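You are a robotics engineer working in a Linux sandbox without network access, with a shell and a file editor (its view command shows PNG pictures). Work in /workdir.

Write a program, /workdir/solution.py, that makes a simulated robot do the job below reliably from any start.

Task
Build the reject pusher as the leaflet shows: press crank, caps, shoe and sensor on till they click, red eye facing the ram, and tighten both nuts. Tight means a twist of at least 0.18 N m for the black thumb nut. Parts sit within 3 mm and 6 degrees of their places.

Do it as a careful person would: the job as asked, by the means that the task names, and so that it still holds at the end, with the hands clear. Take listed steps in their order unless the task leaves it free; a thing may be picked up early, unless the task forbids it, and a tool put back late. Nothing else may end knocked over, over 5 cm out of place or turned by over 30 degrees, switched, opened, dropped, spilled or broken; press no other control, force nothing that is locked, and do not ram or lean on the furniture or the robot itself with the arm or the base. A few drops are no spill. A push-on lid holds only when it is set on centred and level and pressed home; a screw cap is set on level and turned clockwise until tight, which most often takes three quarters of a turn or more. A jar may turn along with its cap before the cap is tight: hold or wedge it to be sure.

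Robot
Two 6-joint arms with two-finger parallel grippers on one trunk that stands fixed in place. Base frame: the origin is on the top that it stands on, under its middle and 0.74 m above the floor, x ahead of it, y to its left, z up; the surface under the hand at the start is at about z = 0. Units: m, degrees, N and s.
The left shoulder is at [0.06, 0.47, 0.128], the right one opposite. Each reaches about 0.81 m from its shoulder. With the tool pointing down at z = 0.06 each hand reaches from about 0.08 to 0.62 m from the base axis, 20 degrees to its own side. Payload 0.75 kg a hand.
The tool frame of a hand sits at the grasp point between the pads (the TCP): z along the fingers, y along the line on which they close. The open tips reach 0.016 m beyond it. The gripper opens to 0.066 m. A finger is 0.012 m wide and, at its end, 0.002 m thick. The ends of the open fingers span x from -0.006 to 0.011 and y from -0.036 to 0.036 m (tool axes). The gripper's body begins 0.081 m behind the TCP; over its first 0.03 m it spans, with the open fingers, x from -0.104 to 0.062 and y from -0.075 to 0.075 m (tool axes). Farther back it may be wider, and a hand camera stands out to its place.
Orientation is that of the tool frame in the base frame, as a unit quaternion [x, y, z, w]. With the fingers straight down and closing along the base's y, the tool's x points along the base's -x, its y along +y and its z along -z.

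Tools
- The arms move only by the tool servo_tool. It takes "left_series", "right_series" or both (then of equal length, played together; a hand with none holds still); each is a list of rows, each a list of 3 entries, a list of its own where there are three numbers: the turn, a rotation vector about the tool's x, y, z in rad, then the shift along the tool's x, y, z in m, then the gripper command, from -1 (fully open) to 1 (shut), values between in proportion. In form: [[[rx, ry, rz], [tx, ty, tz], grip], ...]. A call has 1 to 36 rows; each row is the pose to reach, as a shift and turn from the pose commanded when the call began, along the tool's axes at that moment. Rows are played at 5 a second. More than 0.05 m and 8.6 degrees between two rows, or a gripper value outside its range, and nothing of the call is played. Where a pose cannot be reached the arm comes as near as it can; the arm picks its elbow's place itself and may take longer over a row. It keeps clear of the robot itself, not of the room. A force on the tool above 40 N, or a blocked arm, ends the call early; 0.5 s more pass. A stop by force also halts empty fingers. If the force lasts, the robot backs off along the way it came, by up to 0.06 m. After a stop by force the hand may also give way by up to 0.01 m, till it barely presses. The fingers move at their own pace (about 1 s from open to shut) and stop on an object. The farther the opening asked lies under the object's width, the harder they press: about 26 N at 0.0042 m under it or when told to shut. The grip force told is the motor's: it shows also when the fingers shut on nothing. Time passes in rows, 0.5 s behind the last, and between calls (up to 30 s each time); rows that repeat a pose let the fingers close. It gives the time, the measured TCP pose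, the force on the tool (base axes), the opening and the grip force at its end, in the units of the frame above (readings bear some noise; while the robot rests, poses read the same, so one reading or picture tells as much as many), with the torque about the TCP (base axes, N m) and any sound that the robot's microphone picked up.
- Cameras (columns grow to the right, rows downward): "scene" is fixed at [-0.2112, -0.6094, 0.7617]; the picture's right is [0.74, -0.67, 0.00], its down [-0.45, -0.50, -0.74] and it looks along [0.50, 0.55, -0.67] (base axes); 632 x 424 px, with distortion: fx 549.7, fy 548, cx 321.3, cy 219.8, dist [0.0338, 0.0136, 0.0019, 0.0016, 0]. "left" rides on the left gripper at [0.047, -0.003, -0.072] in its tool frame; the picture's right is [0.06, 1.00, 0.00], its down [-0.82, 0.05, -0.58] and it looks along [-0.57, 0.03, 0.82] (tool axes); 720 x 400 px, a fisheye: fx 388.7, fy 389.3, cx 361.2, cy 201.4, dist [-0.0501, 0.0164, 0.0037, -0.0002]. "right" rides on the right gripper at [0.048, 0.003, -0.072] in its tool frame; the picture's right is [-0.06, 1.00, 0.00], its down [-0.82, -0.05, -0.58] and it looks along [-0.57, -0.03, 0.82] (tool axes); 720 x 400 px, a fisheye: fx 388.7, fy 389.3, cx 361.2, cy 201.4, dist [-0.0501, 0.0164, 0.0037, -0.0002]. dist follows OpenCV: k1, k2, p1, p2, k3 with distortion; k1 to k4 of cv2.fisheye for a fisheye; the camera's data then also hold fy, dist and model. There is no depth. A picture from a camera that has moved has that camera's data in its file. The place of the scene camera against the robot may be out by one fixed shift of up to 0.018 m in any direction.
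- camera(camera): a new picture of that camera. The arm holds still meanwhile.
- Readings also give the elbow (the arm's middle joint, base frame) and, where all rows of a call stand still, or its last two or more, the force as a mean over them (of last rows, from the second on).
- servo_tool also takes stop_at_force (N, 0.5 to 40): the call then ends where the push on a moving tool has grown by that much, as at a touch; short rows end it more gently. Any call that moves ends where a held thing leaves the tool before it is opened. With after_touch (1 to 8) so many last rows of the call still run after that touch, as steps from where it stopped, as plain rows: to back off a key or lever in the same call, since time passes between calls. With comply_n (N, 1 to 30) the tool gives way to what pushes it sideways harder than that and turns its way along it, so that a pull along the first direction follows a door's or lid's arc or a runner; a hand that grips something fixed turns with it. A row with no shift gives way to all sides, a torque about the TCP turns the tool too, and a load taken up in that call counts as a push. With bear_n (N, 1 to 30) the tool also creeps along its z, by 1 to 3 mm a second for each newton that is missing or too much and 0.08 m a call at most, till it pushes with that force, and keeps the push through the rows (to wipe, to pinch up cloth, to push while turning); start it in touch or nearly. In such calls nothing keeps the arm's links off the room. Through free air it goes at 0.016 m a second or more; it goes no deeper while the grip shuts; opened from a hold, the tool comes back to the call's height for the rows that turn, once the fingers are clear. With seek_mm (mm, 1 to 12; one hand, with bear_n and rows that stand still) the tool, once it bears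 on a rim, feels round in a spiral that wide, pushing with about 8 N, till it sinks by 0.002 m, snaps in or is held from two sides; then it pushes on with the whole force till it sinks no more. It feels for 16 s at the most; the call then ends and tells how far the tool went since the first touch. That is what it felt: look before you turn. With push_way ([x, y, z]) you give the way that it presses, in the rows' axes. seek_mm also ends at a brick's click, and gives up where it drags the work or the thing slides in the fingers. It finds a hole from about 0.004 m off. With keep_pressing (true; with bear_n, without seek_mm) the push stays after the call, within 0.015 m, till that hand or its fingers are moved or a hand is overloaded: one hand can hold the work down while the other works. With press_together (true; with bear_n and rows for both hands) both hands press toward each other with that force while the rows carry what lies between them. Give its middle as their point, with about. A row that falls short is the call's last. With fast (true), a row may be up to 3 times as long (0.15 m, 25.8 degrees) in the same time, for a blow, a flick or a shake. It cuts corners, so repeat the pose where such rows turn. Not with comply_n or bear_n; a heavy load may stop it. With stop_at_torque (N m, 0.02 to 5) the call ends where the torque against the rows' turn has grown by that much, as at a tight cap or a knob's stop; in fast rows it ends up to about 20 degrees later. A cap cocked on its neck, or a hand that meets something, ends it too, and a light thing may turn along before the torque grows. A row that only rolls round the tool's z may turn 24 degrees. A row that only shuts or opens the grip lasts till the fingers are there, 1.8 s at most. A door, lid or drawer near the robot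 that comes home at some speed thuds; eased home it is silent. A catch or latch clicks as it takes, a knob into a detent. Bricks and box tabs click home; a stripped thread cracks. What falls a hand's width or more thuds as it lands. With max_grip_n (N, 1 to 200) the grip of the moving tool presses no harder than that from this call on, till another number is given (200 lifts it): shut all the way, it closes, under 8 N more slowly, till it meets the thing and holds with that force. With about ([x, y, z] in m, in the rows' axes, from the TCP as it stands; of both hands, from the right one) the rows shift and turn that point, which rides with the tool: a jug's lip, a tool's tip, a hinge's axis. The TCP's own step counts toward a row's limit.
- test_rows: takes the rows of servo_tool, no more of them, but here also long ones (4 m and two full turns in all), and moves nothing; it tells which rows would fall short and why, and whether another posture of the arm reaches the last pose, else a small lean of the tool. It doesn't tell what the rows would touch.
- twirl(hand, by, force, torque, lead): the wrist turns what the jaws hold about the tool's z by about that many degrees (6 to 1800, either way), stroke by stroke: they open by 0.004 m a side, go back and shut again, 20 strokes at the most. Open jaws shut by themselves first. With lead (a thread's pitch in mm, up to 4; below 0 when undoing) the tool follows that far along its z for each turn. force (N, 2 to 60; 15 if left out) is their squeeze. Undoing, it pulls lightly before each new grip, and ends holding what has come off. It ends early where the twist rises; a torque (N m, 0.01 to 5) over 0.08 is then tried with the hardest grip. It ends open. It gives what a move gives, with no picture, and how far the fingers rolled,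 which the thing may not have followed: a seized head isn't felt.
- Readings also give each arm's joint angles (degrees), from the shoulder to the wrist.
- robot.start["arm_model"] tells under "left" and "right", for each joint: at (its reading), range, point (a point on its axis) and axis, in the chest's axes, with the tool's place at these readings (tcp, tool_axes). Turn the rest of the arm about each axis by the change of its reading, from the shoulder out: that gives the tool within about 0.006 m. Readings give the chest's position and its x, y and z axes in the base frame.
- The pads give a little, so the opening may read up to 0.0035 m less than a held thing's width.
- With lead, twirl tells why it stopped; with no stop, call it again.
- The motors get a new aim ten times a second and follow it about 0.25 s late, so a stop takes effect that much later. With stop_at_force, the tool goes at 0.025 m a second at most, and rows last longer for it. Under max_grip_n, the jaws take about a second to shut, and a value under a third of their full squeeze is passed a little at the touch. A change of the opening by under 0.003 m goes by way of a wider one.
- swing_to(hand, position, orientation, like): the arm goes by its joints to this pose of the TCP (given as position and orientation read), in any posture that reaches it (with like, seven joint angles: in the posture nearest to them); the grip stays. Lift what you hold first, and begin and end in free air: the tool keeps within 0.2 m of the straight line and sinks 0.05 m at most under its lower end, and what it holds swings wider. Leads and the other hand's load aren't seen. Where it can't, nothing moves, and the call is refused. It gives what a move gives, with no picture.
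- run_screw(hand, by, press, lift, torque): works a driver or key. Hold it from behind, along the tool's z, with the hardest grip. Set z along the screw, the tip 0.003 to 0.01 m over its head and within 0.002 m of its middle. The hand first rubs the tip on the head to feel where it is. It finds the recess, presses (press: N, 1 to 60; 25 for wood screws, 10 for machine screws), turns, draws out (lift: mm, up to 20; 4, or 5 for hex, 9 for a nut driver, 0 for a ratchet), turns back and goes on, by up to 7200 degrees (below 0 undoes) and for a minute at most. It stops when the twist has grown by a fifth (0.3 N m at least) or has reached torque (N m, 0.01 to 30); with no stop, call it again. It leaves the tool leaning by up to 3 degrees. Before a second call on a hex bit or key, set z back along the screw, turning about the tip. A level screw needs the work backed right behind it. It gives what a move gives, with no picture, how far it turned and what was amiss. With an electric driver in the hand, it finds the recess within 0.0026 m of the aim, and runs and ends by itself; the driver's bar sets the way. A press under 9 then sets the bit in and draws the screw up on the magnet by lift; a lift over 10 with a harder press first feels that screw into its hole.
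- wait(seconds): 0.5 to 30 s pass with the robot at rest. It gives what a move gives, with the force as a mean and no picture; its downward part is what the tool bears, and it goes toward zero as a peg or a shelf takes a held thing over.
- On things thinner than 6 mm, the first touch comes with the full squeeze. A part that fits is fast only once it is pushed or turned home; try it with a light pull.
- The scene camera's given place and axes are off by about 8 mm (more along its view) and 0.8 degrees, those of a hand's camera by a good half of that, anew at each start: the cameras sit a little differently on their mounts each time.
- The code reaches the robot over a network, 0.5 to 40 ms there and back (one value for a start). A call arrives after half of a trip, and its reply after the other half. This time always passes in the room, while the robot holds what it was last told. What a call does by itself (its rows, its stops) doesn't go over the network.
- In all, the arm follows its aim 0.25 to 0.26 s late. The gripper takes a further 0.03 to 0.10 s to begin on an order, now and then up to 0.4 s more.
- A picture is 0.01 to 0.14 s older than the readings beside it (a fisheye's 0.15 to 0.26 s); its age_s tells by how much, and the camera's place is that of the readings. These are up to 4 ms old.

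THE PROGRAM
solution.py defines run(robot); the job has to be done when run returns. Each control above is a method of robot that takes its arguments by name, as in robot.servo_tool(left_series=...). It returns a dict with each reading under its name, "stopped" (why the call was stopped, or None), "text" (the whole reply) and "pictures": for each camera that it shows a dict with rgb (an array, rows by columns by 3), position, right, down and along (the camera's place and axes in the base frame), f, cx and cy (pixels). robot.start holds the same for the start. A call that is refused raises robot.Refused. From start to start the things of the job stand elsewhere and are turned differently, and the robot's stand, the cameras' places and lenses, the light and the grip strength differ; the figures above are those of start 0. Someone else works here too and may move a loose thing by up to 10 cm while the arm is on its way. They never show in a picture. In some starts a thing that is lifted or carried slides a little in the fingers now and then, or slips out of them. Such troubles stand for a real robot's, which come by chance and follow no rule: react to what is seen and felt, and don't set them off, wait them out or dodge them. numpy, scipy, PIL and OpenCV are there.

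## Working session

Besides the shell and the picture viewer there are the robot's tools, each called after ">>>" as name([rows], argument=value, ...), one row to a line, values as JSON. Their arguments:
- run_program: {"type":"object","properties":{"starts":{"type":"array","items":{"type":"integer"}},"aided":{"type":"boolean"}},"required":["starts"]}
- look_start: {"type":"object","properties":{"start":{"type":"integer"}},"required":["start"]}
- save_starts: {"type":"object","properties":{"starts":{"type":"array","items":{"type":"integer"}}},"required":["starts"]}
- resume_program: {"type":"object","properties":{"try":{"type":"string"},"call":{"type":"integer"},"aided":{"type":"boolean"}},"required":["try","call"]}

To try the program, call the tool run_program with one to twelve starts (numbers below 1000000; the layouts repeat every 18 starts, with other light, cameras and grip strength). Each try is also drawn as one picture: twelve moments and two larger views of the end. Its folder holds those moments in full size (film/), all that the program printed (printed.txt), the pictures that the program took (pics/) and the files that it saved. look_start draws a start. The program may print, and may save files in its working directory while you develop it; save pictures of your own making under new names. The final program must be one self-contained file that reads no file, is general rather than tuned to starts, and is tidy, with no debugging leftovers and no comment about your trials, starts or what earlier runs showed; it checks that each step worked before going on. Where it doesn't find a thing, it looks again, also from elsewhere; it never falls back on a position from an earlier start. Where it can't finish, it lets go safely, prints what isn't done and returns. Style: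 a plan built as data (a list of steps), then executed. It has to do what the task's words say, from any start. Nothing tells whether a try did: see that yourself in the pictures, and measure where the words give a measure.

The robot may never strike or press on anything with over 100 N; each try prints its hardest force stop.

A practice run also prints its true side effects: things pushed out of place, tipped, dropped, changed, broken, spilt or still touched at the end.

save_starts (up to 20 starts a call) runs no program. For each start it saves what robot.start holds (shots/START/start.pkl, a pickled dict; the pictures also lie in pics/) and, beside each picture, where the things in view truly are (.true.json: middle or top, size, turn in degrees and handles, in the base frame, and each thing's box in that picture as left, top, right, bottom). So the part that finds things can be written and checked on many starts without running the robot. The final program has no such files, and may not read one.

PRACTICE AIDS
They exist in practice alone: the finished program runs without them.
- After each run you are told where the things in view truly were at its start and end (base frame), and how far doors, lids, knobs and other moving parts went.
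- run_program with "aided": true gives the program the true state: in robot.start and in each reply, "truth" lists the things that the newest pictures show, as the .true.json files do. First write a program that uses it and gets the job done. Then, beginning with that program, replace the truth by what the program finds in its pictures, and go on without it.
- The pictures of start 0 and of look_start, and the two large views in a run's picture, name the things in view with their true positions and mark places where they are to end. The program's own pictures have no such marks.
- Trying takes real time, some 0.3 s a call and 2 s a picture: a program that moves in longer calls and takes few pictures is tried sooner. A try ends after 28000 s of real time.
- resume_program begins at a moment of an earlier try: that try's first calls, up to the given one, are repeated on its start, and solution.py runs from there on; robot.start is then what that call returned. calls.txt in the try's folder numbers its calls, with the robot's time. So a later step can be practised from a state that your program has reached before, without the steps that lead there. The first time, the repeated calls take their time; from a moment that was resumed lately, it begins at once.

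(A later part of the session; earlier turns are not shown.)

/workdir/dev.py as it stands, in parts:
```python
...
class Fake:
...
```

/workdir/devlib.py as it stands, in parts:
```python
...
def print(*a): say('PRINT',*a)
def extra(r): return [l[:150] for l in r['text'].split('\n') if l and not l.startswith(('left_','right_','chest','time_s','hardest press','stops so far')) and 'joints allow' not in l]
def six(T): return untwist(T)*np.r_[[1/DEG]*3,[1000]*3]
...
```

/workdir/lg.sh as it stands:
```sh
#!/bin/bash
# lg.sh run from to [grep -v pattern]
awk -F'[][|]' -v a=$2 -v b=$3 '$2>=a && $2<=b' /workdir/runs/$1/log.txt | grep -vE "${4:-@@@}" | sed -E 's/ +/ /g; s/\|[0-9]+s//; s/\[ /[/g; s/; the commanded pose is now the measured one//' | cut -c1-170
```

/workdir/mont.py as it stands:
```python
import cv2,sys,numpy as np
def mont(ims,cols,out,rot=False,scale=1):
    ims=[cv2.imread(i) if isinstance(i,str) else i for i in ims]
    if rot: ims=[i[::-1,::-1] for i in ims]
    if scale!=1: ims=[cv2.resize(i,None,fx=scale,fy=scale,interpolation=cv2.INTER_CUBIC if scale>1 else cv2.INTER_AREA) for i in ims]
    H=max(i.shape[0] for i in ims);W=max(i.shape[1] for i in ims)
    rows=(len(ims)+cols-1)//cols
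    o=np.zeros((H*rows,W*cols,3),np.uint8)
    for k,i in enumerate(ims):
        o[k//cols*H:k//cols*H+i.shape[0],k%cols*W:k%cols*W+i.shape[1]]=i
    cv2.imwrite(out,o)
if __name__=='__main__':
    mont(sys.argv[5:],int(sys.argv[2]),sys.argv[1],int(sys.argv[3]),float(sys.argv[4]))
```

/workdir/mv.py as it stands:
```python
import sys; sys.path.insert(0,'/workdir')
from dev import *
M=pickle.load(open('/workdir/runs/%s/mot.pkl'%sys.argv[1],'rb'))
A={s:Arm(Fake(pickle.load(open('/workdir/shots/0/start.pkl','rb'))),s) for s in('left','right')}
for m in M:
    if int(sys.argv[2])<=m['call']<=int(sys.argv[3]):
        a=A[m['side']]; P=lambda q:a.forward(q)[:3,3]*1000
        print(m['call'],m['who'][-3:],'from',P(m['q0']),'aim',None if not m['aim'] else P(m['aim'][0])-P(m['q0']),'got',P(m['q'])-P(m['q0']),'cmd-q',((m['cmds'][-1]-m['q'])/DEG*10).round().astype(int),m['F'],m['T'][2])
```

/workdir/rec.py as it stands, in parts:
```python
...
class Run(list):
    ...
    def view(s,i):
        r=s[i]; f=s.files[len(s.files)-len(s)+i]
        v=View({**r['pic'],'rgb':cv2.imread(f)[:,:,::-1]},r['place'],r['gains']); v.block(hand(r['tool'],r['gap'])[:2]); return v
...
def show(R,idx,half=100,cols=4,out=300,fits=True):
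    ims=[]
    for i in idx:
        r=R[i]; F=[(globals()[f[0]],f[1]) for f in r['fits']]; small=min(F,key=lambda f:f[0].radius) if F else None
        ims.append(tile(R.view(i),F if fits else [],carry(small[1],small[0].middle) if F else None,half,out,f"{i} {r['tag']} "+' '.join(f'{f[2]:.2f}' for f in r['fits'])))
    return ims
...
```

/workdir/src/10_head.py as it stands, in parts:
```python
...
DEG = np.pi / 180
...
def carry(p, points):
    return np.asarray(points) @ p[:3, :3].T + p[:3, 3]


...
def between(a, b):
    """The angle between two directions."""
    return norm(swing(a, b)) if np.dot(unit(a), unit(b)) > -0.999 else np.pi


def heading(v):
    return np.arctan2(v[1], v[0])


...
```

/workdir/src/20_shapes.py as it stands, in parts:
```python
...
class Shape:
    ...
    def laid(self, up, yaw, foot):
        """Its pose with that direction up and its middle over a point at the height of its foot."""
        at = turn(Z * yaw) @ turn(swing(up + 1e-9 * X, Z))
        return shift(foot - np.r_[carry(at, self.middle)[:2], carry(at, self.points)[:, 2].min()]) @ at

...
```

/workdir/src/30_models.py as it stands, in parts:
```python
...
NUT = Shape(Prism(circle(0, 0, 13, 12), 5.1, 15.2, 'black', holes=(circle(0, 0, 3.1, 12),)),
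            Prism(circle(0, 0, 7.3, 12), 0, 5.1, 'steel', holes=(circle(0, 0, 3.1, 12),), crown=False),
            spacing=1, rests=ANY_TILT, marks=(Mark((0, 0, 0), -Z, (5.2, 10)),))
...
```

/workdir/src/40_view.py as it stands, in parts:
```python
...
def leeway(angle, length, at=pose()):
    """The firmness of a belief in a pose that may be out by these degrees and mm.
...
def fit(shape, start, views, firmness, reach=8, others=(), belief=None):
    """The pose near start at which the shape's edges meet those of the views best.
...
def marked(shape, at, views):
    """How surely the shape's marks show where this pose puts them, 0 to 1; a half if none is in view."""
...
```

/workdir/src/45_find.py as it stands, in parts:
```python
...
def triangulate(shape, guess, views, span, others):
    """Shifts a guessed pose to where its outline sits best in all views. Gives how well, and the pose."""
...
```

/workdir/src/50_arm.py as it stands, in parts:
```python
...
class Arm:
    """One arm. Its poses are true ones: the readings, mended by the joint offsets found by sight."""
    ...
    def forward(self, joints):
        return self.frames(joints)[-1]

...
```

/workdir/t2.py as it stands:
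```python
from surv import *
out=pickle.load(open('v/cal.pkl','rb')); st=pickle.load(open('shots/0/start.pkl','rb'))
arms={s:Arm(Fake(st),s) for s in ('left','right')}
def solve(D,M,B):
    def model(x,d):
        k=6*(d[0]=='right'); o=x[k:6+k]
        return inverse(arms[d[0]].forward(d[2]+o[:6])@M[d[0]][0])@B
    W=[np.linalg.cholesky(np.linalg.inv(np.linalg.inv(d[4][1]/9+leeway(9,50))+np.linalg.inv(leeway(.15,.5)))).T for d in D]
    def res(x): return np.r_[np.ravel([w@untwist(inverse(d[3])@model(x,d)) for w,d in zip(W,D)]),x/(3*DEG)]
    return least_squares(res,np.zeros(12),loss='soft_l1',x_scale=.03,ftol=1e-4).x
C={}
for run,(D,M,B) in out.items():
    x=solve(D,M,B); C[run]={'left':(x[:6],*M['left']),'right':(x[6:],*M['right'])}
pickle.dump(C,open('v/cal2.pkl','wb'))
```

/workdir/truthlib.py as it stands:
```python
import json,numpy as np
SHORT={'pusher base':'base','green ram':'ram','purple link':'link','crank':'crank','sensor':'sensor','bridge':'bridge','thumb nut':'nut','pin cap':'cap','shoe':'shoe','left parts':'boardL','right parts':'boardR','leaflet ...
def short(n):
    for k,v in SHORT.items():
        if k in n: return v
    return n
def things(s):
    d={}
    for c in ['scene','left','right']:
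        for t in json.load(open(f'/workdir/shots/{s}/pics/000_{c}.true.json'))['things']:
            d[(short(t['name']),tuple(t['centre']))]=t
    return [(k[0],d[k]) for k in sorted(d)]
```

```bash
cd /workdir && ls runs/023_start5 | head -30; grep -nE "^ *(40[6-9]|41[0-7])[^0-9]" runs/023_start5/calls.txt | cut -c1-400; ./lg.sh 023_start6 320 332; python mv.py 023_start6 320 333;  ./lg.sh 023_start9 490 505; python mv.py 023_start9 490 506;  ./lg.sh 023_start15 716 729; python mv.py 023_start15 716 730
```

```text
calls.txt
film
film.png
log.pkl
log.txt
mot.pkl
pics
printed.txt
solution.py
state_0.pkl
state_114.pkl
state_151.pkl
state_216.pkl
state_259.pkl
state_377.pkl
state_70.pkl
state_702.pkl
state_765.pkl
state_832.pkl
state_874.pkl
406:406 736.2 s servo_tool
407:407 738.2 s servo_tool
408:408 740.5 s servo_tool
409:409 740.6 s camera
410:410 741.8 s servo_tool
411:411 743.4 s servo_tool
412:412 744.9 s servo_tool
413:413 748.6 s servo_tool
414:414 750.6 s servo_tool
415:415 754.3 s servo_tool
416:416 754.4 s camera
417:417 756.2 s servo_tool
[320|p95] lowered; left [-0.4 0.2 7.5] F [5.9, 11.9, 15.1]
[323|p96] refit BASE 0.66 n559 [-0.1 0.1 0.9 0.1 -1.5 -0.2]
[327|p96] push 3 z 81.3 [0.4, 0.9, 8.9]
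[328|p96] roll 320 to 158 [341.7 -25.1 80. ] [-2.4, -4.5, 7.0] 0.02 0.0248
[331|p97] refit BASE 0.16 n594 [-0.5 -1. -1.4 4.5 -9.5 4.2]
[331|p97] PRINT first nut: the base is not where it was seen
[331|p97] free_hands
320 ['glide', 'follow', 'safe'] from [336.2 -24.2  81.3] aim [ 0.44 -0.19 -2.99] got [ 0.  0. -0.] cmd-q [-1  0 -1 -1 -1  3] [5.9, 11.9, 15.1] 0.0
321 ['screw_down', 'set_fingers', 'safe'] from [336.2 -24.2  81.3] aim None got [ 0.1 -0.7 -5.4] cmd-q [-1 -5 -1 -1 -1  1] [-6.8, -10.7, -0.7] 0.02
324 ['glide', 'follow', 'safe'] from [336.8 -25.5  73.9] aim [-0.8   1.73  5.77] got [-0.4  1.1  7.6] cmd-q [  2 -25  -9   4   3  -1] [6.4, 9.4, -3.8] -0.04
325 ['glide', 'follow', 'safe'] from [336.4 -24.4  81.5] aim [-0.4   0.63 -1.83] got [-0.2  0.5 -1.8] cmd-q [ 0 -4 -6  2  1  1] [-10.7, -18.4, -2.2] 0.04
326 ['screw_down', 'set_fingers', 'safe'] from [336.2 -23.9  79.7] aim None got [ 0.1  0.  -0. ] cmd-q [ 0 -4 -6  2  1  1] [-4.5, -9.3, 2.1] 0.09
327 ['screw_down', 'push', 'safe'] from [336.3 -23.9  79.7] aim None got [0. 0. 0.] cmd-q [ 0  0  1  1 -1  0] [0.4, 0.9, 8.9] -0.06
329 ['screw_down', 'set_fingers', 'safe'] from [336.1 -23.9  78.4] aim None got [-0.2 -0.4 -3. ] cmd-q [ 0 -3 -1  0  1 -1] [-0.6, -2.4, 2.4] 0.05
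332 ['glide', 'follow', 'safe'] from [346.5 -30.4  73.5] aim [-0.01  0.48 29.99] got [-0.8  0.3 28.9] cmd-q [  2 -28  -8   0   2   0] [1.1, -0.2, -8.6] 0.07
[493|p121] push 3 z 82.4 [0.8, -1.4, 9.7]
[494|p121] roll 320 to 159 [312. 45.4 81.3] [-4.2, 7.1, 3.8] 0.01 0.0232
[497|p122] refit BASE 0.62 n650 [0. 0.1 0.4 0.3 -0.2 -0.2]
[500|p122] push 3 z 81.0 [0.6, -1.4, 10.9]
[501|p122] roll 320 to 159 [310.8 46.4 79.5] [2.0, -4.0, 8.9] 0.1 0.0232
[504|p123] refit BASE 0.25 n575 [-0.3 1.1 -0.6 -17.2 -4.8 2. ]
[504|p123] PRINT second nut: the base is not where it was seen
[504|p123] free_hands
490 ['glide', 'follow', 'safe'] from [308.9  51.9  72.6] aim [-1.38 -2.77  6.05] got [-0.8 -4.7  8.2] cmd-q [ -1 -25  -4  -2  -2  -1] [4.5, -6.4, -2.4] -0.02
491 ['glide', 'follow', 'safe'] from [308.1  47.2  80.8] aim [-0.58  1.93 -2.15] got [-0.5  1.1 -1.9] cmd-q [  1 -23   0  -1   0   2] [8.7, -15.0, 0.0] 0.02
492 ['screw_down', 'set_fingers', 'safe'] from [307.6  48.3  78.9] aim None got [ 0.2  0.1 -0. ] cmd-q [  1 -23   0  -1   0   1] [7.7, -15.8, 0.0] -0.01
493 ['screw_down', 'push', 'safe'] from [307.8  48.4  78.9] aim None got [0.1 0.2 0.1] cmd-q [-1  1  1  0 -1 -1] [0.8, -1.4, 9.7] 0.04
495 ['screw_down', 'set_fingers', 'safe'] from [308.   48.5  77.9] aim None got [-0.3  0.4 -2.9] cmd-q [ 0 -3 -1 -2  1  2] [-0.4, 0.5, 3.3] 0.0
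498 ['glide', 'follow', 'safe'] from [306.9  48.9  72.5] aim [1.02 0.73 5.77] got [1.3 0.3 5. ] cmd-q [  1 -26   0   0   2  -1] [8.2, -14.4, -2.2] -0.06
499 ['screw_down', 'set_fingers', 'safe'] from [308.2  49.2  77.5] aim None got [-0.6  0.4 -0.1] cmd-q [  1 -26  -1   0   2  -2] [5.5, -10.8, -0.2] 0.0
500 ['screw_down', 'push', 'safe'] from [307.6  49.6  77.4] aim None got [0.1 0.1 0.1] cmd-q [-1  2 -1  0  1 -1] [0.6, -1.4, 10.9] 0.02
502 ['screw_down', 'set_fingers', 'safe'] from [306.8  49.6  76.1] aim None got [ 0.   0.6 -2.4] cmd-q [ 0 -4  2  0 -3  1] [0.5, -0.9, 4.0] 0.04
505 ['glide', 'follow', 'safe'] from [318.9  60.6  71.6] aim [ 0.17 -0.83 29.96] got [-0.4 -1.6 30.3] cmd-q [ -1 -26  -6  -1   1   1] [2.4, -2.7, -6.1] -0.03
506 ['park', 'follow', 'safe'] from [318.5  59.  101.9] aim [ 18.85 334.57 145.38] got [ 18.4 334.2 146.8] cmd-q [  2 -14   0  -1   2   0] [9.9, -5.0, 4.7] 0.02
[719|p155] lowered; left [-0. -0.1 7.6] F [0.8, 1.9, 12.7]
[722|p156] refit BASE 0.64 n229 [0.2 -0.2 0.3 -0.2 0.5 -0.7]
[724|p156] push 3 z 80.1 [1.4, 1.5, 12.2]
[725|p156] roll 320 to 160 [229. -80.9 78.9] [0.4, 4.0, 7.9] 0.04 0.0231
[728|p157] refit BASE 0.04 n194 [-0. 0.1 0.1 0.8 0.6 -2.2]
[728|p157] PRINT second nut: the base is not where it was seen
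[728|p157] free_hands
716 ['glide', 'follow', 'safe'] from [229.9 -84.   90.6] aim [-0.26  0.02 -3.01] got [-0.4 -0.2 -3.8] cmd-q [-2 -1  0  1 -1 -1] [1.6, 4.2, 5.1] -0.01
717 ['glide', 'follow', 'safe'] from [229.5 -84.2  86.8] aim [ 0.12  0.22 -3.  ] got [ 0.1  0.1 -1.4] cmd-q [-2  0  3  2 -7 -3] [2.4, 5.4, 13.7] -0.03
718 ['glide', 'follow', 'safe'] from [229.6 -84.1  85.4] aim [ 0.01  0.12 -3.01] got [-0. -0.  0.] cmd-q [-1  2  3  1 -6 -2] [-0.4, 2.6, 15.8] -0.05
719 ['glide', 'follow', 'safe'] from [229.6 -84.1  85.4] aim [ 0.01  0.12 -2.99] got [0. 0. 0.] cmd-q [ 0  2  3  1 -6 -2] [0.8, 1.9, 12.7] -0.04
720 ['screw_down', 'set_fingers', 'safe'] from [229.6 -84.1  85.4] aim None got [-0.1 -0.1  0.2] cmd-q [ 0  3  3  1 -6 -2] [-2.3, -6.2, -2.8] 0.01
723 ['screw_down', 'set_fingers', 'safe'] from [229.4 -84.4  79.4] aim None got [ 0.2 -0.1 -0.2] cmd-q [ 0 -4  0  1 -1 -2] [0.3, 0.3, 2.7] -0.02
724 ['screw_down', 'push', 'safe'] from [229.6 -84.5  79.2] aim None got [ 0. -0.  0.] cmd-q [ 0  2  3  0 -3 -1] [1.4, 1.5, 12.2] -0.04
726 ['screw_down', 'set_fingers', 'safe'] from [229.1 -83.6  77.9] aim None got [ 0.  -0.   0.1] cmd-q [ 0  1  3 -2  0  5] [-1.8, -5.9, -2.4] -0.01
729 ['glide', 'follow', 'safe'] from [233.1 -93.   72.4] aim [ 0.67  1.14 30.  ] got [ 1.6  1.9 29.6] cmd-q [  1 -22  -8  -1   4   3] [-1.8, -2.6, -8.9] -0.02
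```

```bash
cd /workdir && cat > t.py <<'E'
import sys; sys.path.insert(0,'/workdir')
from dev import *
A={s:Arm(Fake(pickle.load(open('/workdir/shots/0/start.pkl','rb'))),s) for s in('left','right')}
from collections import defaultdict
D=defaultdict(list)
for d in sorted(glob.glob('runs/023*')):
    M=pickle.load(open(d+'/mot.pkl','rb'))
    for i,m in enumerate(M):
        a=A[m['side']]; P=lambda q:a.forward(q)[:3,3]*1000
        if m['who'][-3:-1]==['let_go','set_fingers'] and m['load']:
            D[m['load']].append((P(m['q'])-P(m['q0']))[2])
        if m['who'][-3:-1]==['screw_down','set_fingers'] and M[i+1]['call']-m['call']==3:
            D['rollback'].append((P(M[i+1]['q0'])-P(m['q0']))[2])
for k,v in D.items(): print(k,np.round(v,1))
E
python t.py; grep -n "push(0)" -r src_v020 | head
```

```text
SENSOR [-3.3  0.  -3.3 -3.1 -0.3 -0.5 -2.5 -2.8 -3.3 -2.1]
CRANK [-2.9 -0.1 -2.8 -1.9 -1.6 -1.9 -2.6 -2.2]
RAM [-3.5 -0.1  0.1 -0.1  0.3 -1.8 -1.9 -1.6 -3.6]
BRIDGE [-0.  -0.1  0.2  0.1  0.1  0.  -2.4 -1.4]
rollback [-4.8 -4.7 -4.7 -3.6 -4.6 -5.3 -5.4 -4.6 -4.  -3.3 -3.9 -4.1 -4.4 -5.  -5.   0.6 -5.6 -0.1  1.5  0.6 -1.   0.9  1.5 -6.  -5.5  0.5  0.1  1.4  1.   0.1 -5.  -4.2 -3.8 -4.9 -4.6 -4.1 -4.9 -5.3 -4.1
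 -3.7 -3.5 -3.3 -3.6 -3.3 -3.5 -4.5 -5.6 -6.8 -5.  -5.9 -5.4 -4.2 -6.  -5.8  0.   2.6 -3.1  3.2 -0.2 -7.4 -4.9 -2.1 -0.1  0.   0.9  1.2 -5.  -5.7 -4.9 -4.7 -5.  -5.7 -5.5 -4.9 -4.2 -4.3 -4.5 -3.8
 -3.5 -3.4 -6.6 -5.7 -5.4 -5.4 -4.5 -1.3  1.9]
NUT [-0.  -0.3  0.  -3.  -2.3]
LINK [-3.9 -3.7 -3.4 -1.  -3.2 -2.5]
CAP [ 0.  -0.4 -0.  -1.8  0.1 -8.6 -0.2 -9.1 -2.3 -1.  -0.7 -1.5 -3.  -3.1]
SHOE [ 0.1  0.2  0.3 -2.7 -1.5]
src_v020/90_plan.py:32:    arm.push(0)
```

```bash
cd /workdir && ./lg.sh 023_start1 681 720 | cut -c1-260; grep -n "out of reach" runs/023_start1/log.txt | cut -c1-300;  python mv.py 023_start1 688 697; python rec.py 023_start1 '[158,159,160,161,162]' 150 5
```

```text
[681|p157] refit BASE 0.63 n714 [0.1 -0.1 0. -0.1 -0. 0.1]
[681|p157] refit BASE 0.58 n1010 [-0.2 -0.1 0. 0.4 -0.4 0.4]
[681|p157] SEAT ram cap score 0.67 n186 [-0.9 0.6 0. 0.9 -0.3 -0.1] clicked True
[681|p157] STEP shoe cpu 95 rss 220 06:47:18
[688|p160] identify SHOE 0.81 marks 0.50 tilt 0 yaw 135 [192.7 -366.3 18.4] foot 8.4 3
[688|p160] pick right w52 open60 lean30 cost0.0 q [5.6 -6.6 147.2 26.2 62. 34. ] -> seat [70.2 33.1 77.5 -11.4 97.4 -21.1]
[691|p161] refit SHOE 0.82 n227 [-0. 0. -0.1 0.6 0.4 0. ]
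[694|p162] refit SHOE 0.77 n227 [0. -0. 0.2 -0.2 -0.1 0.1]
[695|p162] ~ right hand out of reach, approached as far as the arm can: row 2 (row 2: the arm would meet the robot's body; short by 0.004 m and 0.0 degrees)
[695|p162] PRINT shoe: the right arm fell short
[695|p162] free_hands
[708|p165] identify SHOE 0.80 marks 0.50 tilt 0 yaw 135 [192.9 -366.5 18.3] foot 8.3 3
[708|p165] pick right w52 open60 lean30 cost0.0 q [5.6 -6.6 147.2 26.1 62. 34. ] -> seat [70.2 33.1 77.5 -11.4 97.4 -21.1]
[711|p166] refit SHOE 0.82 n227 [0. 0. -0. 0.9 0.4 0. ]
[714|p167] refit SHOE 0.76 n227 [0. -0. 0. 0.4 0.1 0.1]
[716|p167] ~ right hand out of reach, approached as far as the arm can: row 2 (row 2: the arm would meet the robot's body; short by 0.004 m and 0.0 degrees)
[716|p167] PRINT shoe: the right arm fell short
[716|p167] free_hands
289:[695|1258s|p162]   ~ right hand out of reach, approached as far as the arm can: row 2 (row 2: the arm would meet the robot's body; short by 0.004 m and 0.0 degrees)
296:[716|1302s|p167]   ~ right hand out of reach, approached as far as the arm can: row 2 (row 2: the arm would meet the robot's body; short by 0.004 m and 0.0 degrees)
303:[735|1337s|p172]   ~ right hand out of reach, approached as far as the arm can: row 1 (row 1: the arm would meet the robot's body; short by 0.003 m and 0.0 degrees)
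310:[755|1383s|p177]   ~ right hand out of reach, approached as far as the arm can: row 2 (row 2: the arm would meet the robot's body; short by 0.007 m and 0.0 degrees)
690 ['go', 'follow', 'safe'] from [ 221.6 -359.5   79.4] aim [ -8.2  -36.13 -13.91] got [ -7.  -37.7 -14.9] cmd-q [3 0 0 4 1 2] [1.7, -0.1, 5.7] 0.1
692 ['pick_up', 'set_fingers', 'safe'] from [ 214.6 -397.2   64.5] aim None got [-0.3  0.  -0.1] cmd-q [ 3 -1  0  4  0  1] [1.4, -1.6, 4.2] 0.07
693 ['glide', 'follow', 'safe'] from [ 214.3 -397.2   64.4] aim [ -8.43   8.66 -15.31] got [ -7.5   7.8 -15.9] cmd-q [ 1  0  0  5  1 -1] [0.6, -1.7, 7.1] 0.14
696 ['glide', 'follow', 'safe'] from [ 203.2 -384.6   38.4] aim [ 10.66 -10.8   26.01] got [ 16.8 -15.   36.3] cmd-q [  9  -6  11   9 -23   1] [0.9, 1.8, -8.7] -0.08
697 ['park', 'follow', 'safe'] from [ 220.  -399.6   74.7] aim [117.25   5.74 173.97] got [120.2   1.3 183.6] cmd-q [ 11  -2  11   1 -13   7] [-8.8, -3.9, -7.2] -0.03
```

View /workdir/v/a.png

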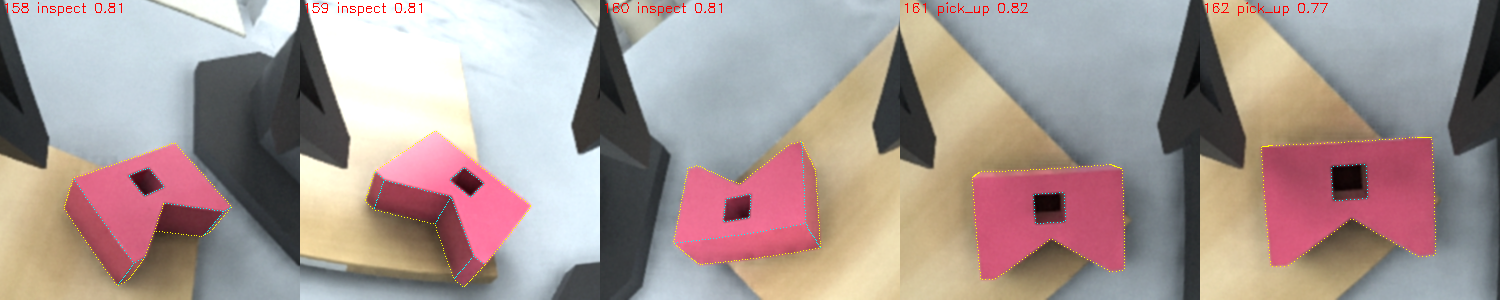

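```bash
cd /workdir && grep -n "test_rows" -r exp*.py dev0.py lib0.py t2.py runs/*/solution.py | cut -c1-260 | head; grep -rl "test_rows" runs/*/calls.txt; ./lg.sh 023_start12 101 109; ./lg.sh 023_start12 275 520 | cut -c1-200; ./lg.sh 023_start3 381 630; grep stock runs/023_start3/log.txt
```

```text
exp4.py:8:        r=robot.test_rows(right_series=[[r[:3],r[3:],-1] for r in rows]); REC.append((T,r['text'])); return r['text']
runs/003_start0/solution.py:57:    print(robot.test_rows(right_series=[[[0,0,0],[0,0,0.01],-1],[[0,0,0],[0,0.9,0.01],-1]])['text'])
runs/003_start1/solution.py:57:    print(robot.test_rows(right_series=[[[0,0,0],[0,0,0.01],-1],[[0,0,0],[0,0.9,0.01],-1]])['text'])
runs/012_start2/solution.py:676:        r=robot.test_rows(right_series=[[r[:3],r[3:],-1] for r in rows]); REC.append((T,r['text'])); return r['text']
runs/021_start1/solution.py:1690:        r=robot.test_rows(right_series=[[row[:3],row[3:],-1]])
runs/003_start0/calls.txt
runs/003_start1/calls.txt
runs/012_start2/calls.txt
runs/021_start1/calls.txt
[101|p41] refit BASE 0.65 n691 [0. -0. 0.1 0.1 -0.2 0.2]
[101|p41] refit BASE 0.67 n860 [0. -0.2 -0.1 0.1 0.3 0.2]
[101|p41] SEAT sensor score 0.84 n198 [-0.1 0.3 -0. -0.1 0.2 0.6] clicked True
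[101|p41] STEP crank cpu 62 rss 220 06:25:42
[108|p44] identify CRANK 0.69 marks 0.50 tilt 165 yaw 71 [181.7 310.1 6.1] foot -4.1 3
[108|p44] PRINT crank: no hand can get at it
[108|p44] free_hands
[275|p98] refit BASE 0.76 n711 [0. 0.2 0.1 -0.1 -0.2 -0.5]
[275|p98] refit BASE 0.72 n863 [-0.2 0.1 -0.2 -0.3 0.2 0.2]
[275|p98] SEAT ram score 0.77 n694 [0.1 -0.2 0.2 1. 0.3 0.8] clicked False
[275|p98] STEP bridge cpu 129 rss 226 06:33:15
[281|p101] identify BRIDGE 0.23 marks 0.04 tilt 0 yaw -0 [338. 261.3 4.1] foot -0.9 3
[281|p101] PRINT bridge: it is not where it was seen
[281|p101] free_hands
[353|p133] stock NUT[137 -285 5] NUT[247 -235 15] LINK[308 266 18] CAP[179 -120 5] CAP[195 -318 12] SHOE[351 -182 18] 2 boards; base [28. 229.3 31.3]
[353|p133] PRINT bridge: it was not found
[353|p133] free_hands
[425|p165] stock BRIDGE[337 374 6] NUT[246 -236 11] NUT[135 -287 3] LINK[309 266 20] CAP[179 -119 6] CAP[196 -317 13] SHOE[350 -182 19] 2 boards; base [27.9 229.1 31.4]
[432|p168] identify BRIDGE 0.18 marks 0.03 tilt 0 yaw 180 [339. 374.1 4.3] foot -0.7 3
[432|p168] PRINT bridge: it is not where it was seen
[432|p168] free_hands
[504|p200] stock BRIDGE[280 47 20] NUT[245 -237 13] NUT[139 -283 9] LINK[309 266 20] CAP[179 -119 5] CAP[195 -317 14] SHOE[349 -181 17] 2 boards; base [28.2 230.1 31.5]
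[510|p203] identify BRIDGE 0.17 marks 0.50 tilt 90 yaw 120 [279.4 56. 25.2] foot 10.2 3
[510|p203] PRINT bridge: it is not where it was seen
[510|p203] free_hands
[516|p203] PRINT Not done: bridge, first nut, second nut, link, crank cap, ram cap, shoe
[516|p203] END cpu 286
[381|p124] refit BASE 0.72 n780 [-0.1 0. 0. -0.5 -0.3 0.1]
[381|p124] refit BASE 0.64 n855 [0.3 -0.1 -0.1 -0.4 0.5 -0.9]
[381|p124] SEAT bridge score 0.72 n580 [0.4 1. 0. 1.5 -0.3 1.9] clicked False
[381|p124] STEP first nut cpu 136 rss 228 06:36:35
[382|p124] ~ head pan, tilt: [-8.2, 61.0]
[384|p125] ~ head pan, tilt: [-8.2, 61.0]
[386|p126] ~ head pan, tilt: [-8.2, 61.0]
[387|p127] identify NUT 0.35 marks 0.50 tilt 0 yaw 84 [311.1 -185.8 10.4] foot 2.8 3
[387|p127] PRINT first nut: it is not where it was seen
[387|p127] free_hands
[388|p127] ~ head pan, tilt: [-8.2, 61.0]
[389|p127] ~ head pan, tilt: [-8.2, 61.0]
[390|p127] ~ head pan, tilt: [-8.2, 61.0]
[391|p127] ~ head pan, tilt: [-8.2, 61.0]
[392|p127] ~ head pan, tilt: [-8.2, 61.0]
[393|p127] ~ head pan, tilt: [-8.2, 61.0]
[394|p127] ~ head pan, tilt: [-8.2, 61.0]
[396|p128] ~ head pan, tilt: [-8.2, 61.0]
[398|p129] ~ head pan, tilt: [-8.2, 61.0]
[400|p130] ~ head pan, tilt: [-8.2, 61.0]
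[402|p131] ~ head pan, tilt: [-8.2, 61.0]
[404|p132] ~ head pan, tilt: [-8.2, 61.0]
[406|p133] ~ head pan, tilt: [-8.2, 61.0]
[408|p134] ~ head pan, tilt: [-8.2, 61.0]
[410|p135] ~ head pan, tilt: [-8.2, 61.0]
[412|p136] ~ head pan, tilt: [-8.2, 61.0]
[414|p137] ~ head pan, tilt: [-8.2, 61.0]
[416|p138] ~ head pan, tilt: [-8.2, 61.0]
[418|p139] ~ head pan, tilt: [-8.2, 61.0]
[419|p139] ~ head pan, tilt: [-8.2, 61.0]
[421|p140] ~ head pan, tilt: [-8.2, 61.0]
[423|p141] ~ head pan, tilt: [-8.2, 61.0]
[425|p142] ~ head pan, tilt: [-8.2, 61.0]
[427|p143] ~ head pan, tilt: [-8.2, 61.0]
[429|p144] ~ head pan, tilt: [-8.2, 61.0]
[431|p145] ~ head pan, tilt: [-8.2, 61.0]
[433|p146] ~ head pan, tilt: [-8.2, 61.0]
[435|p147] ~ head pan, tilt: [-8.2, 61.0]
[437|p148] ~ head pan, tilt: [-8.2, 61.0]
[439|p149] ~ head pan, tilt: [-8.2, 61.0]
[441|p150] ~ head pan, tilt: [-8.2, 61.0]
[443|p151] ~ head pan, tilt: [-8.2, 61.0]
[445|p152] ~ head pan, tilt: [-8.2, 61.0]
[447|p153] ~ head pan, tilt: [-8.2, 61.0]
[449|p154] ~ head pan, tilt: [-8.2, 61.0]
[451|p155] ~ head pan, tilt: [-8.2, 61.0]
[452|p155] ~ head pan, tilt: [-8.2, 61.0]
[454|p156] ~ head pan, tilt: [-8.2, 61.0]
[456|p157] ~ head pan, tilt: [-8.2, 61.0]
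[458|p158] ~ head pan, tilt: [-8.2, 61.0]
[459|p159] stock NUT[84 -269 7] NUT[237 -191 28] LINK[239 223 18] CAP[78 -316 5] CAP[165 -346 10] SHOE[222 -210 17] 2 boards; base [-90.1 217.1 -14.9]
[460|p159] ~ head pan, tilt: [-8.2, 61.0]
[461|p159] ~ head pan, tilt: [-8.2, 61.0]
[463|p160] ~ head pan, tilt: [-8.2, 61.0]
[465|p161] ~ head pan, tilt: [-8.2, 61.0]
[466|p162] identify NUT 0.20 marks 0.50 tilt 51 yaw 85 [238.7 -195. 32. ] foot 20.3 3
[466|p162] PRINT first nut: it is not where it was seen
[466|p162] free_hands
[467|p162] ~ head pan, tilt: [-8.2, 61.0]
[468|p162] ~ head pan, tilt: [-8.2, 61.0]
[469|p162] ~ head pan, tilt: [-8.2, 61.0]
[470|p162] ~ head pan, tilt: [-8.2, 61.0]
[471|p162] ~ head pan, tilt: [-8.2, 61.0]
[472|p162] ~ head pan, tilt: [-8.2, 61.0]
[473|p162] ~ head pan, tilt: [-8.2, 61.0]
[475|p163] ~ head pan, tilt: [-8.2, 61.0]
[477|p164] ~ head pan, tilt: [-8.2, 61.0]
[479|p165] ~ head pan, tilt: [-8.2, 61.0]
[481|p166] ~ head pan, tilt: [-8.2, 61.0]
[483|p167] ~ head pan, tilt: [-8.2, 61.0]
[485|p168] ~ head pan, tilt: [-8.2, 61.0]
[487|p169] ~ head pan, tilt: [-8.2, 61.0]
[489|p170] ~ head pan, tilt: [-8.2, 61.0]
[491|p171] ~ head pan, tilt: [-8.2, 61.0]
[493|p172] ~ head pan, tilt: [-8.2, 61.0]
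[495|p173] ~ head pan, tilt: [-8.2, 61.0]
[497|p174] ~ head pan, tilt: [-8.2, 61.0]
[498|p174] ~ head pan, tilt: [-8.2, 61.0]
[500|p175] ~ head pan, tilt: [-8.2, 61.0]
[502|p176] ~ head pan, tilt: [-8.2, 61.0]
[504|p177] ~ head pan, tilt: [-8.2, 61.0]
[506|p178] ~ head pan, tilt: [-8.2, 61.0]
[508|p179] ~ head pan, tilt: [-8.2, 61.0]
[510|p180] ~ head pan, tilt: [-8.2, 61.0]
[512|p181] ~ head pan, tilt: [-8.2, 61.0]
[514|p182] ~ head pan, tilt: [-8.2, 61.0]
[516|p183] ~ head pan, tilt: [-8.2, 61.0]
[518|p184] ~ head pan, tilt: [-8.2, 61.0]
[520|p185] ~ head pan, tilt: [-8.2, 61.0]
[522|p186] ~ head pan, tilt: [-8.2, 61.0]
[524|p187] ~ head pan, tilt: [-8.2, 61.0]
[526|p188] ~ head pan, tilt: [-8.2, 61.0]
[528|p189] ~ head pan, tilt: [-8.2, 61.0]
[530|p190] ~ head pan, tilt: [-8.2, 61.0]
[531|p190] ~ head pan, tilt: [-8.2, 61.0]
[533|p191] ~ head pan, tilt: [-8.2, 61.0]
[535|p192] ~ head pan, tilt: [-8.2, 61.0]
[537|p193] ~ head pan, tilt: [-8.2, 61.0]
[538|p194] stock NUT[84 -268 8] NUT[206 -105 64] LINK[239 222 19] CAP[76 -317 2] CAP[166 -345 10] SHOE[222 -211 18] 2 boards; base [-90. 217.2 -15.6]
[539|p194] ~ head pan, tilt: [-8.2, 61.0]
[540|p194] ~ head pan, tilt: [-8.2, 61.0]
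[542|p195] ~ head pan, tilt: [-8.2, 61.0]
[544|p196] ~ head pan, tilt: [-8.2, 61.0]
[545|p197] identify NUT 0.14 marks 0.81 tilt 90 yaw 10 [198.4 -106.4 53.7] foot 40.7 3
[545|p197] PRINT first nut: it is not where it was seen
[545|p197] free_hands
[546|p197] ~ head pan, tilt: [-8.2, 61.0]
[547|p197] ~ head pan, tilt: [-8.2, 61.0]
[548|p197] ~ head pan, tilt: [-8.2, 61.0]
[549|p197] ~ head pan, tilt: [-8.2, 61.0]
[550|p197] ~ head pan, tilt: [-8.2, 61.0]
[551|p197] ~ head pan, tilt: [-8.2, 61.0]
[553|p198] ~ head pan, tilt: [-8.2, 61.0]
[555|p199] ~ head pan, tilt: [-8.2, 61.0]
[557|p200] ~ head pan, tilt: [-8.2, 61.0]
[559|p201] ~ head pan, tilt: [-8.2, 61.0]
[561|p202] ~ head pan, tilt: [-8.2, 61.0]
[563|p203] ~ head pan, tilt: [-8.2, 61.0]
[565|p204] ~ head pan, tilt: [-8.2, 61.0]
[567|p205] ~ head pan, tilt: [-8.2, 61.0]
[569|p206] ~ head pan, tilt: [-8.2, 61.0]
[571|p207] ~ head pan, tilt: [-8.2, 61.0]
[573|p208] ~ head pan, tilt: [-8.2, 61.0]
[575|p209] ~ head pan, tilt: [-8.2, 61.0]
[576|p209] ~ head pan, tilt: [-8.2, 61.0]
[578|p210] ~ head pan, tilt: [-8.2, 61.0]
[580|p211] ~ head pan, tilt: [-8.2, 61.0]
[582|p212] ~ head pan, tilt: [-8.2, 61.0]
[584|p213] ~ head pan, tilt: [-8.2, 61.0]
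[586|p214] ~ head pan, tilt: [-8.2, 61.0]
[588|p215] ~ head pan, tilt: [-8.2, 61.0]
[590|p216] ~ head pan, tilt: [-8.2, 61.0]
[592|p217] ~ head pan, tilt: [-8.2, 61.0]
[594|p218] ~ head pan, tilt: [-8.2, 61.0]
[596|p219] ~ head pan, tilt: [-8.2, 61.0]
[598|p220] ~ head pan, tilt: [-8.2, 61.0]
[600|p221] ~ head pan, tilt: [-8.2, 61.0]
[602|p222] ~ head pan, tilt: [-8.2, 61.0]
[604|p223] ~ head pan, tilt: [-8.2, 61.0]
[606|p224] ~ head pan, tilt: [-8.2, 61.0]
[608|p225] ~ head pan, tilt: [-8.2, 61.0]
[609|p225] ~ head pan, tilt: [-8.2, 61.0]
[611|p226] ~ head pan, tilt: [-8.2, 61.0]
[613|p227] ~ head pan, tilt: [-8.2, 61.0]
[615|p228] ~ head pan, tilt: [-8.2, 61.0]
[616|p229] stock NUT[82 -269 5] NUT[232 -138 71] LINK[239 222 17] CAP[77 -316 5] CAP[167 -344 14] SHOE[222 -210 18] 2 boards; base [-90. 217.5 -15.1]
[617|p229] ~ head pan, tilt: [-8.2, 61.0]
[618|p229] ~ head pan, tilt: [-8.2, 61.0]
[620|p230] ~ head pan, tilt: [-8.2, 61.0]
[622|p231] ~ head pan, tilt: [-8.2, 61.0]
[623|p232] identify NUT 0.22 marks 0.50 tilt 85 yaw 33 [232.4 -143.4 66.4] foot 53.4 3
[623|p232] PRINT first nut: it is not where it was seen
[623|p232] free_hands
[624|p232] ~ head pan, tilt: [-8.2, 61.0]
[625|p232] ~ head pan, tilt: [-8.2, 61.0]
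[626|p232] ~ head pan, tilt: [-8.2, 61.0]
[627|p232] ~ head pan, tilt: [-8.2, 61.0]
[628|p232] ~ head pan, tilt: [-8.2, 61.0]
[628|p232] PRINT Not done: first nut, second nut, link, crank cap, ram cap, shoe
[628|p232] END cpu 254
[70|144s|p31] stock SENSOR[203 206  24] CRANK[180 334  21] RAM[ 90 203  25] BRIDGE[ 418 -345    6] NUT[  84 -268    8] NUT[ 311 -188    8] LINK[239 223  18] CAP[  76 -317    4] CAP[ 167 -344   13] SHOE[ 222 -211   17] 2 boards; base [-90.  216.9 -15.5]
[233|493s|p90] stock RAM[ 90 205  25] BRIDGE[ 417 -346    9] NUT[  83 -269    6] NUT[ 311 -186   10] LINK[239 223  18] CAP[  77 -316    5] CAP[ 167 -343   14] SHOE[ 222 -210   18] 2 boards; base [-90.  217.6 -15.6]
[459|930s|p159] stock NUT[  84 -269    7] NUT[ 237 -191   28] LINK[239 223  18] CAP[  78 -316    5] CAP[ 165 -346   10] SHOE[ 222 -210   17] 2 boards; base [-90.1 217.1 -14.9]
[538|1130s|p194] stock NUT[  84 -268    8] NUT[ 206 -105   64] LINK[239 222  19] CAP[  76 -317    2] CAP[ 166 -345   10] SHOE[ 222 -211   18] 2 boards; base [-90.  217.2 -15.6]
[616|1324s|p229] stock NUT[  82 -269    5] NUT[ 232 -138   71] LINK[239 222  17] CAP[  77 -316    5] CAP[ 167 -344   14] SHOE[ 222 -210   18] 2 boards; base [-90.  217.5 -15.1]
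```

```bash
cd /workdir && sed -i "s/'hardest press','stops so far'/'hardest press','stops so far','head pan'/" devlib.py && sed -i 's/| grep -vE "${4:-@@@}"/| grep -v "head pan" | grep -vE "${4:-@@@}"/' lg.sh && cat > t.py <<'E'
from rec import *
R=Run('023_start3')
print([ (t['name'],np.round(t.get('middle',0),3),{k:v for k,v in t.items() if k in('tilt','tipped','turn')}) for t in R[127]['truth'] if 'nut' in t['name']])
ims=show(R,[125,126,127],70,3,400)+show(R,[125,126,127],70,3,400,False)
mont(ims,3,'/workdir/v/a.png')
E
python t.py; cat idt.py stock.py
```

```text
[('black thumb nut', np.int64(0), {'tilt': 48}), ('black thumb nut', np.int64(0), {'tilt': 0})]
# re-run identify on recorded close-ups and compare with the truth
from rec import *
from truthlib import short
def truth_of(R,idx,name,mid):
    T=[t for i in idx for t in (R[i]['truth'] or []) if short(t['name'])==name.lower()]
    return min(T,key=lambda t:norm(t['centre']-mid)) if T else None
def redo(R,i):
    n,foot,idx,others,yaw=R[i]['ident']; V=[R.view(k) for k in idx]; sh=globals()[n]
    f=identify(sh,foot,V,30,solids(others),yaw); mid=carry(f.at,sh.middle)
    return sh,n,V,f,mid,truth_of(R,idx,n,mid)
if __name__=='__main__':
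  ims=[]
  for d in sorted(sum([glob.glob('runs/'+p) for p in sys.argv[1].split(',')],[])):
    R=Run(d[5:]); seen=set()
    for i,r in enumerate(R):
        if 'ident' in r and (len(sys.argv)<3 or r['ident'][0] in sys.argv[2]):
            key=(r['ident'][0],*np.round(r['ident'][1][:2]/.02))
            if key in seen: continue
            seen.add(key); t0=time.time(); sh,n,V,f,mid,t=redo(R,i)
            print(d[5:],i,n,f'{f.score:.2f} m{marked(sh,f.at,V):.2f} tilt {between(f.at[:3,2],Z)/DEG:.0f}/{t and t["tilt"]} yaw {heading(f.at[:3,0])/DEG:.1f}/{t and t["yaw"]}',t and (mid-t['centre'])*1000,f'{time.time()-t0:.1f}s')
            ims+=[tile(v,[(sh,f.at)],mid,int(min(200,30+sh.radius*2600)),200,f'{d[14:]} {i}') for v in V]
  mont(ims,6,'v/a.png')
# offline take_stock on the recorded survey of a run
from rec import *
import dev
from truthlib import short,things
def bench_of(name,n=32):
    R=Run(name); s=int(name.split('start')[1]); b=Bench(Fake(pickle.load(open('shots/0/start.pkl','rb'))))
    st=pickle.load(open(sorted(glob.glob(R.dir+'/state_*.pkl'),key=lambda f:int(f.split('_')[-1][:-4]))[1],'rb'))
    for a,d in zip(b.arms,st['arms']): a.__dict__.update(d)
    b.base=st['base']; b.leaflet=[(leaflet(w),at) for w,at in st['leaflet']]
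    return R,b,[R.view(i) for i in range(n)],s
NAME={v:k for k,v in vars(dev).items() if isinstance(v,Shape)}
if __name__=='__main__':
  _id=dev.identify; C=[]
  def ident(shape,foot,*a):
      f=_id(shape,foot,*a); C.append((NAME[shape],f.score,carry(f.at,shape.middle),between(f.at[:3,2],Z)/DEG)); return f
  dev.identify=ident
  for d in sorted(sum([glob.glob('runs/'+p) for p in sys.argv[1].split(',')],[])):
    R,b,V,s=bench_of(d[5:]); C.clear(); t0=time.time(); b.take_stock(V); T=things(s%18)+things(s%18+18); line=f'{d[5:]} {time.time()-t0:.0f}s'
    def near(n,m): return min(((norm((t['centre']-m)[:2]),t) for k,t in T if k.startswith(n.lower())),key=lambda x:x[0])
    for it in b.loose:
        n=NAME[it.shape]; m=carry(it.at,it.shape.middle); e,t=near(n,m); sc=[c for c in C if np.allclose(c[2],m)][0]
        line+=f' | {n[:3]} {sc[1]:.2f}'+(f' ERR{e*1000:.0f}' if e>.012 else '')+(f' t{sc[3]:.0f}/{t["tilt"]}' if abs(sc[3]-t['tilt'])>8 else '')
    print(line,'| false:',[(c[0][:3],round(float(c[1]),2)) for c in C if near(c[0],c[2])[0]>.02 and c[1]>.35])
    if len(sys.argv)>2: [print(c[0],f'{c[1]:.2f}',c[2]*1000,f'{c[3]:.0f}') for c in C if c[0]==sys.argv[2]]
```

View /workdir/v/a.png

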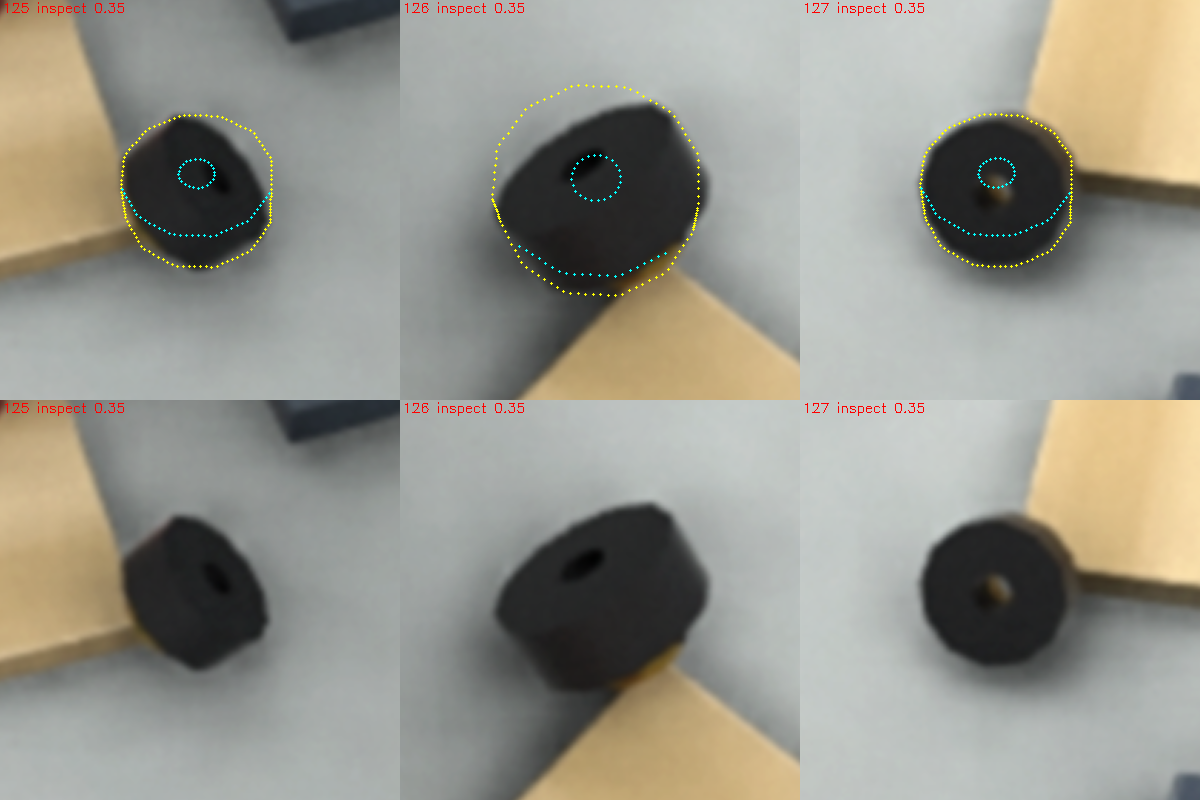

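```bash
cd /workdir && cat > t.py <<'E'
from rec import *
import dev
R=Run('023_start3')
n,foot,idx,others,yaw=R[127]['ident']; V=[R.view(k) for k in idx]; sh=NUT
print(foot,[o[0] for o in others],yaw)
print([ {k:v for k,v in t.items() if k!='box'} for t in R[127]['truth'] if 'nut' in t['name']][0])
for up in sh.rests:
    tries=[triangulate(sh,sh.laid(up,yaw+a*DEG,foot),V,30,[]) for a in range(0,360,15)]
    tries.sort(key=lambda t:-t[0])
    out=[]
    for s,at in tries[:3]:
        f=fit(sh,at,V,leeway(8,8),8,[])
        out.append(f'{s:.3f} m{marked(sh,at,V):.2f} h{heading(at[:3,2])/DEG:.0f} low{carry(at,sh.points)[:,2].min()*1000:.0f}-> {f.score:.2f} t{between(f.at[:3,2],Z)/DEG:.0f} h{heading(f.at[:3,2])/DEG:.0f}')
    print(f'{between(up,Z)/DEG:.0f}',' | '.join(out))
E
python t.py
```

```text
[ 0.31 -0.19  0.  ] ['BASE', 'RAM', 'BRIDGE', 'SHOE'] -1.0114026905918536
{'name': 'black thumb nut', 'centre': [0.307, -0.188, 0.011], 'size': [0.026, 0.026, 0.015], 'yaw': 156.0, 'tilt': 48, 'foot_top_z': [-0.007, 0.028]}
0 0.345 m0.50 h-88 low2-> 0.35 t4 h-78 | 0.345 m0.50 h-118 low2-> 0.35 t4 h-78 | 0.345 m0.50 h-58 low2-> 0.35 t4 h-78
30 0.341 m0.50 h2 low1-> 0.31 t27 h2 | 0.339 m0.50 h107 low1-> 0.62 t46 h83 | 0.337 m0.50 h92 low-0-> 0.73 t47 h82
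60 0.337 m0.50 h77 low-1-> 0.69 t47 h82 | 0.307 m0.50 h62 low-1-> 0.72 t47 h82 | 0.297 m0.50 h92 low-2-> 0.73 t47 h82
90 0.325 m0.50 h107 low-1-> 0.32 t92 h112 | 0.313 m0.77 h122 low-2-> 0.31 t84 h117 | 0.289 m0.82 h-73 low-1-> 0.28 t84 h-65
120 0.338 m0.34 h-103 low-3-> 0.47 t133 h-98 | 0.335 m0.13 h-88 low-2-> 0.50 t133 h-98 | 0.310 m0.90 h-118 low-2-> 0.30 t120 h-113
150 0.373 m0.55 h-88 low2-> 0.33 t144 h-92 | 0.365 m0.57 h-103 low2-> 0.34 t145 h-99 | 0.353 m0.55 h-73 low2-> 0.33 t145 h-83
180 0.366 m0.65 h32 low7-> 0.30 t172 h32 | 0.366 m0.65 h62 low7-> 0.30 t172 h33 | 0.365 m0.65 h92 low7-> 0.29 t172 h34
```

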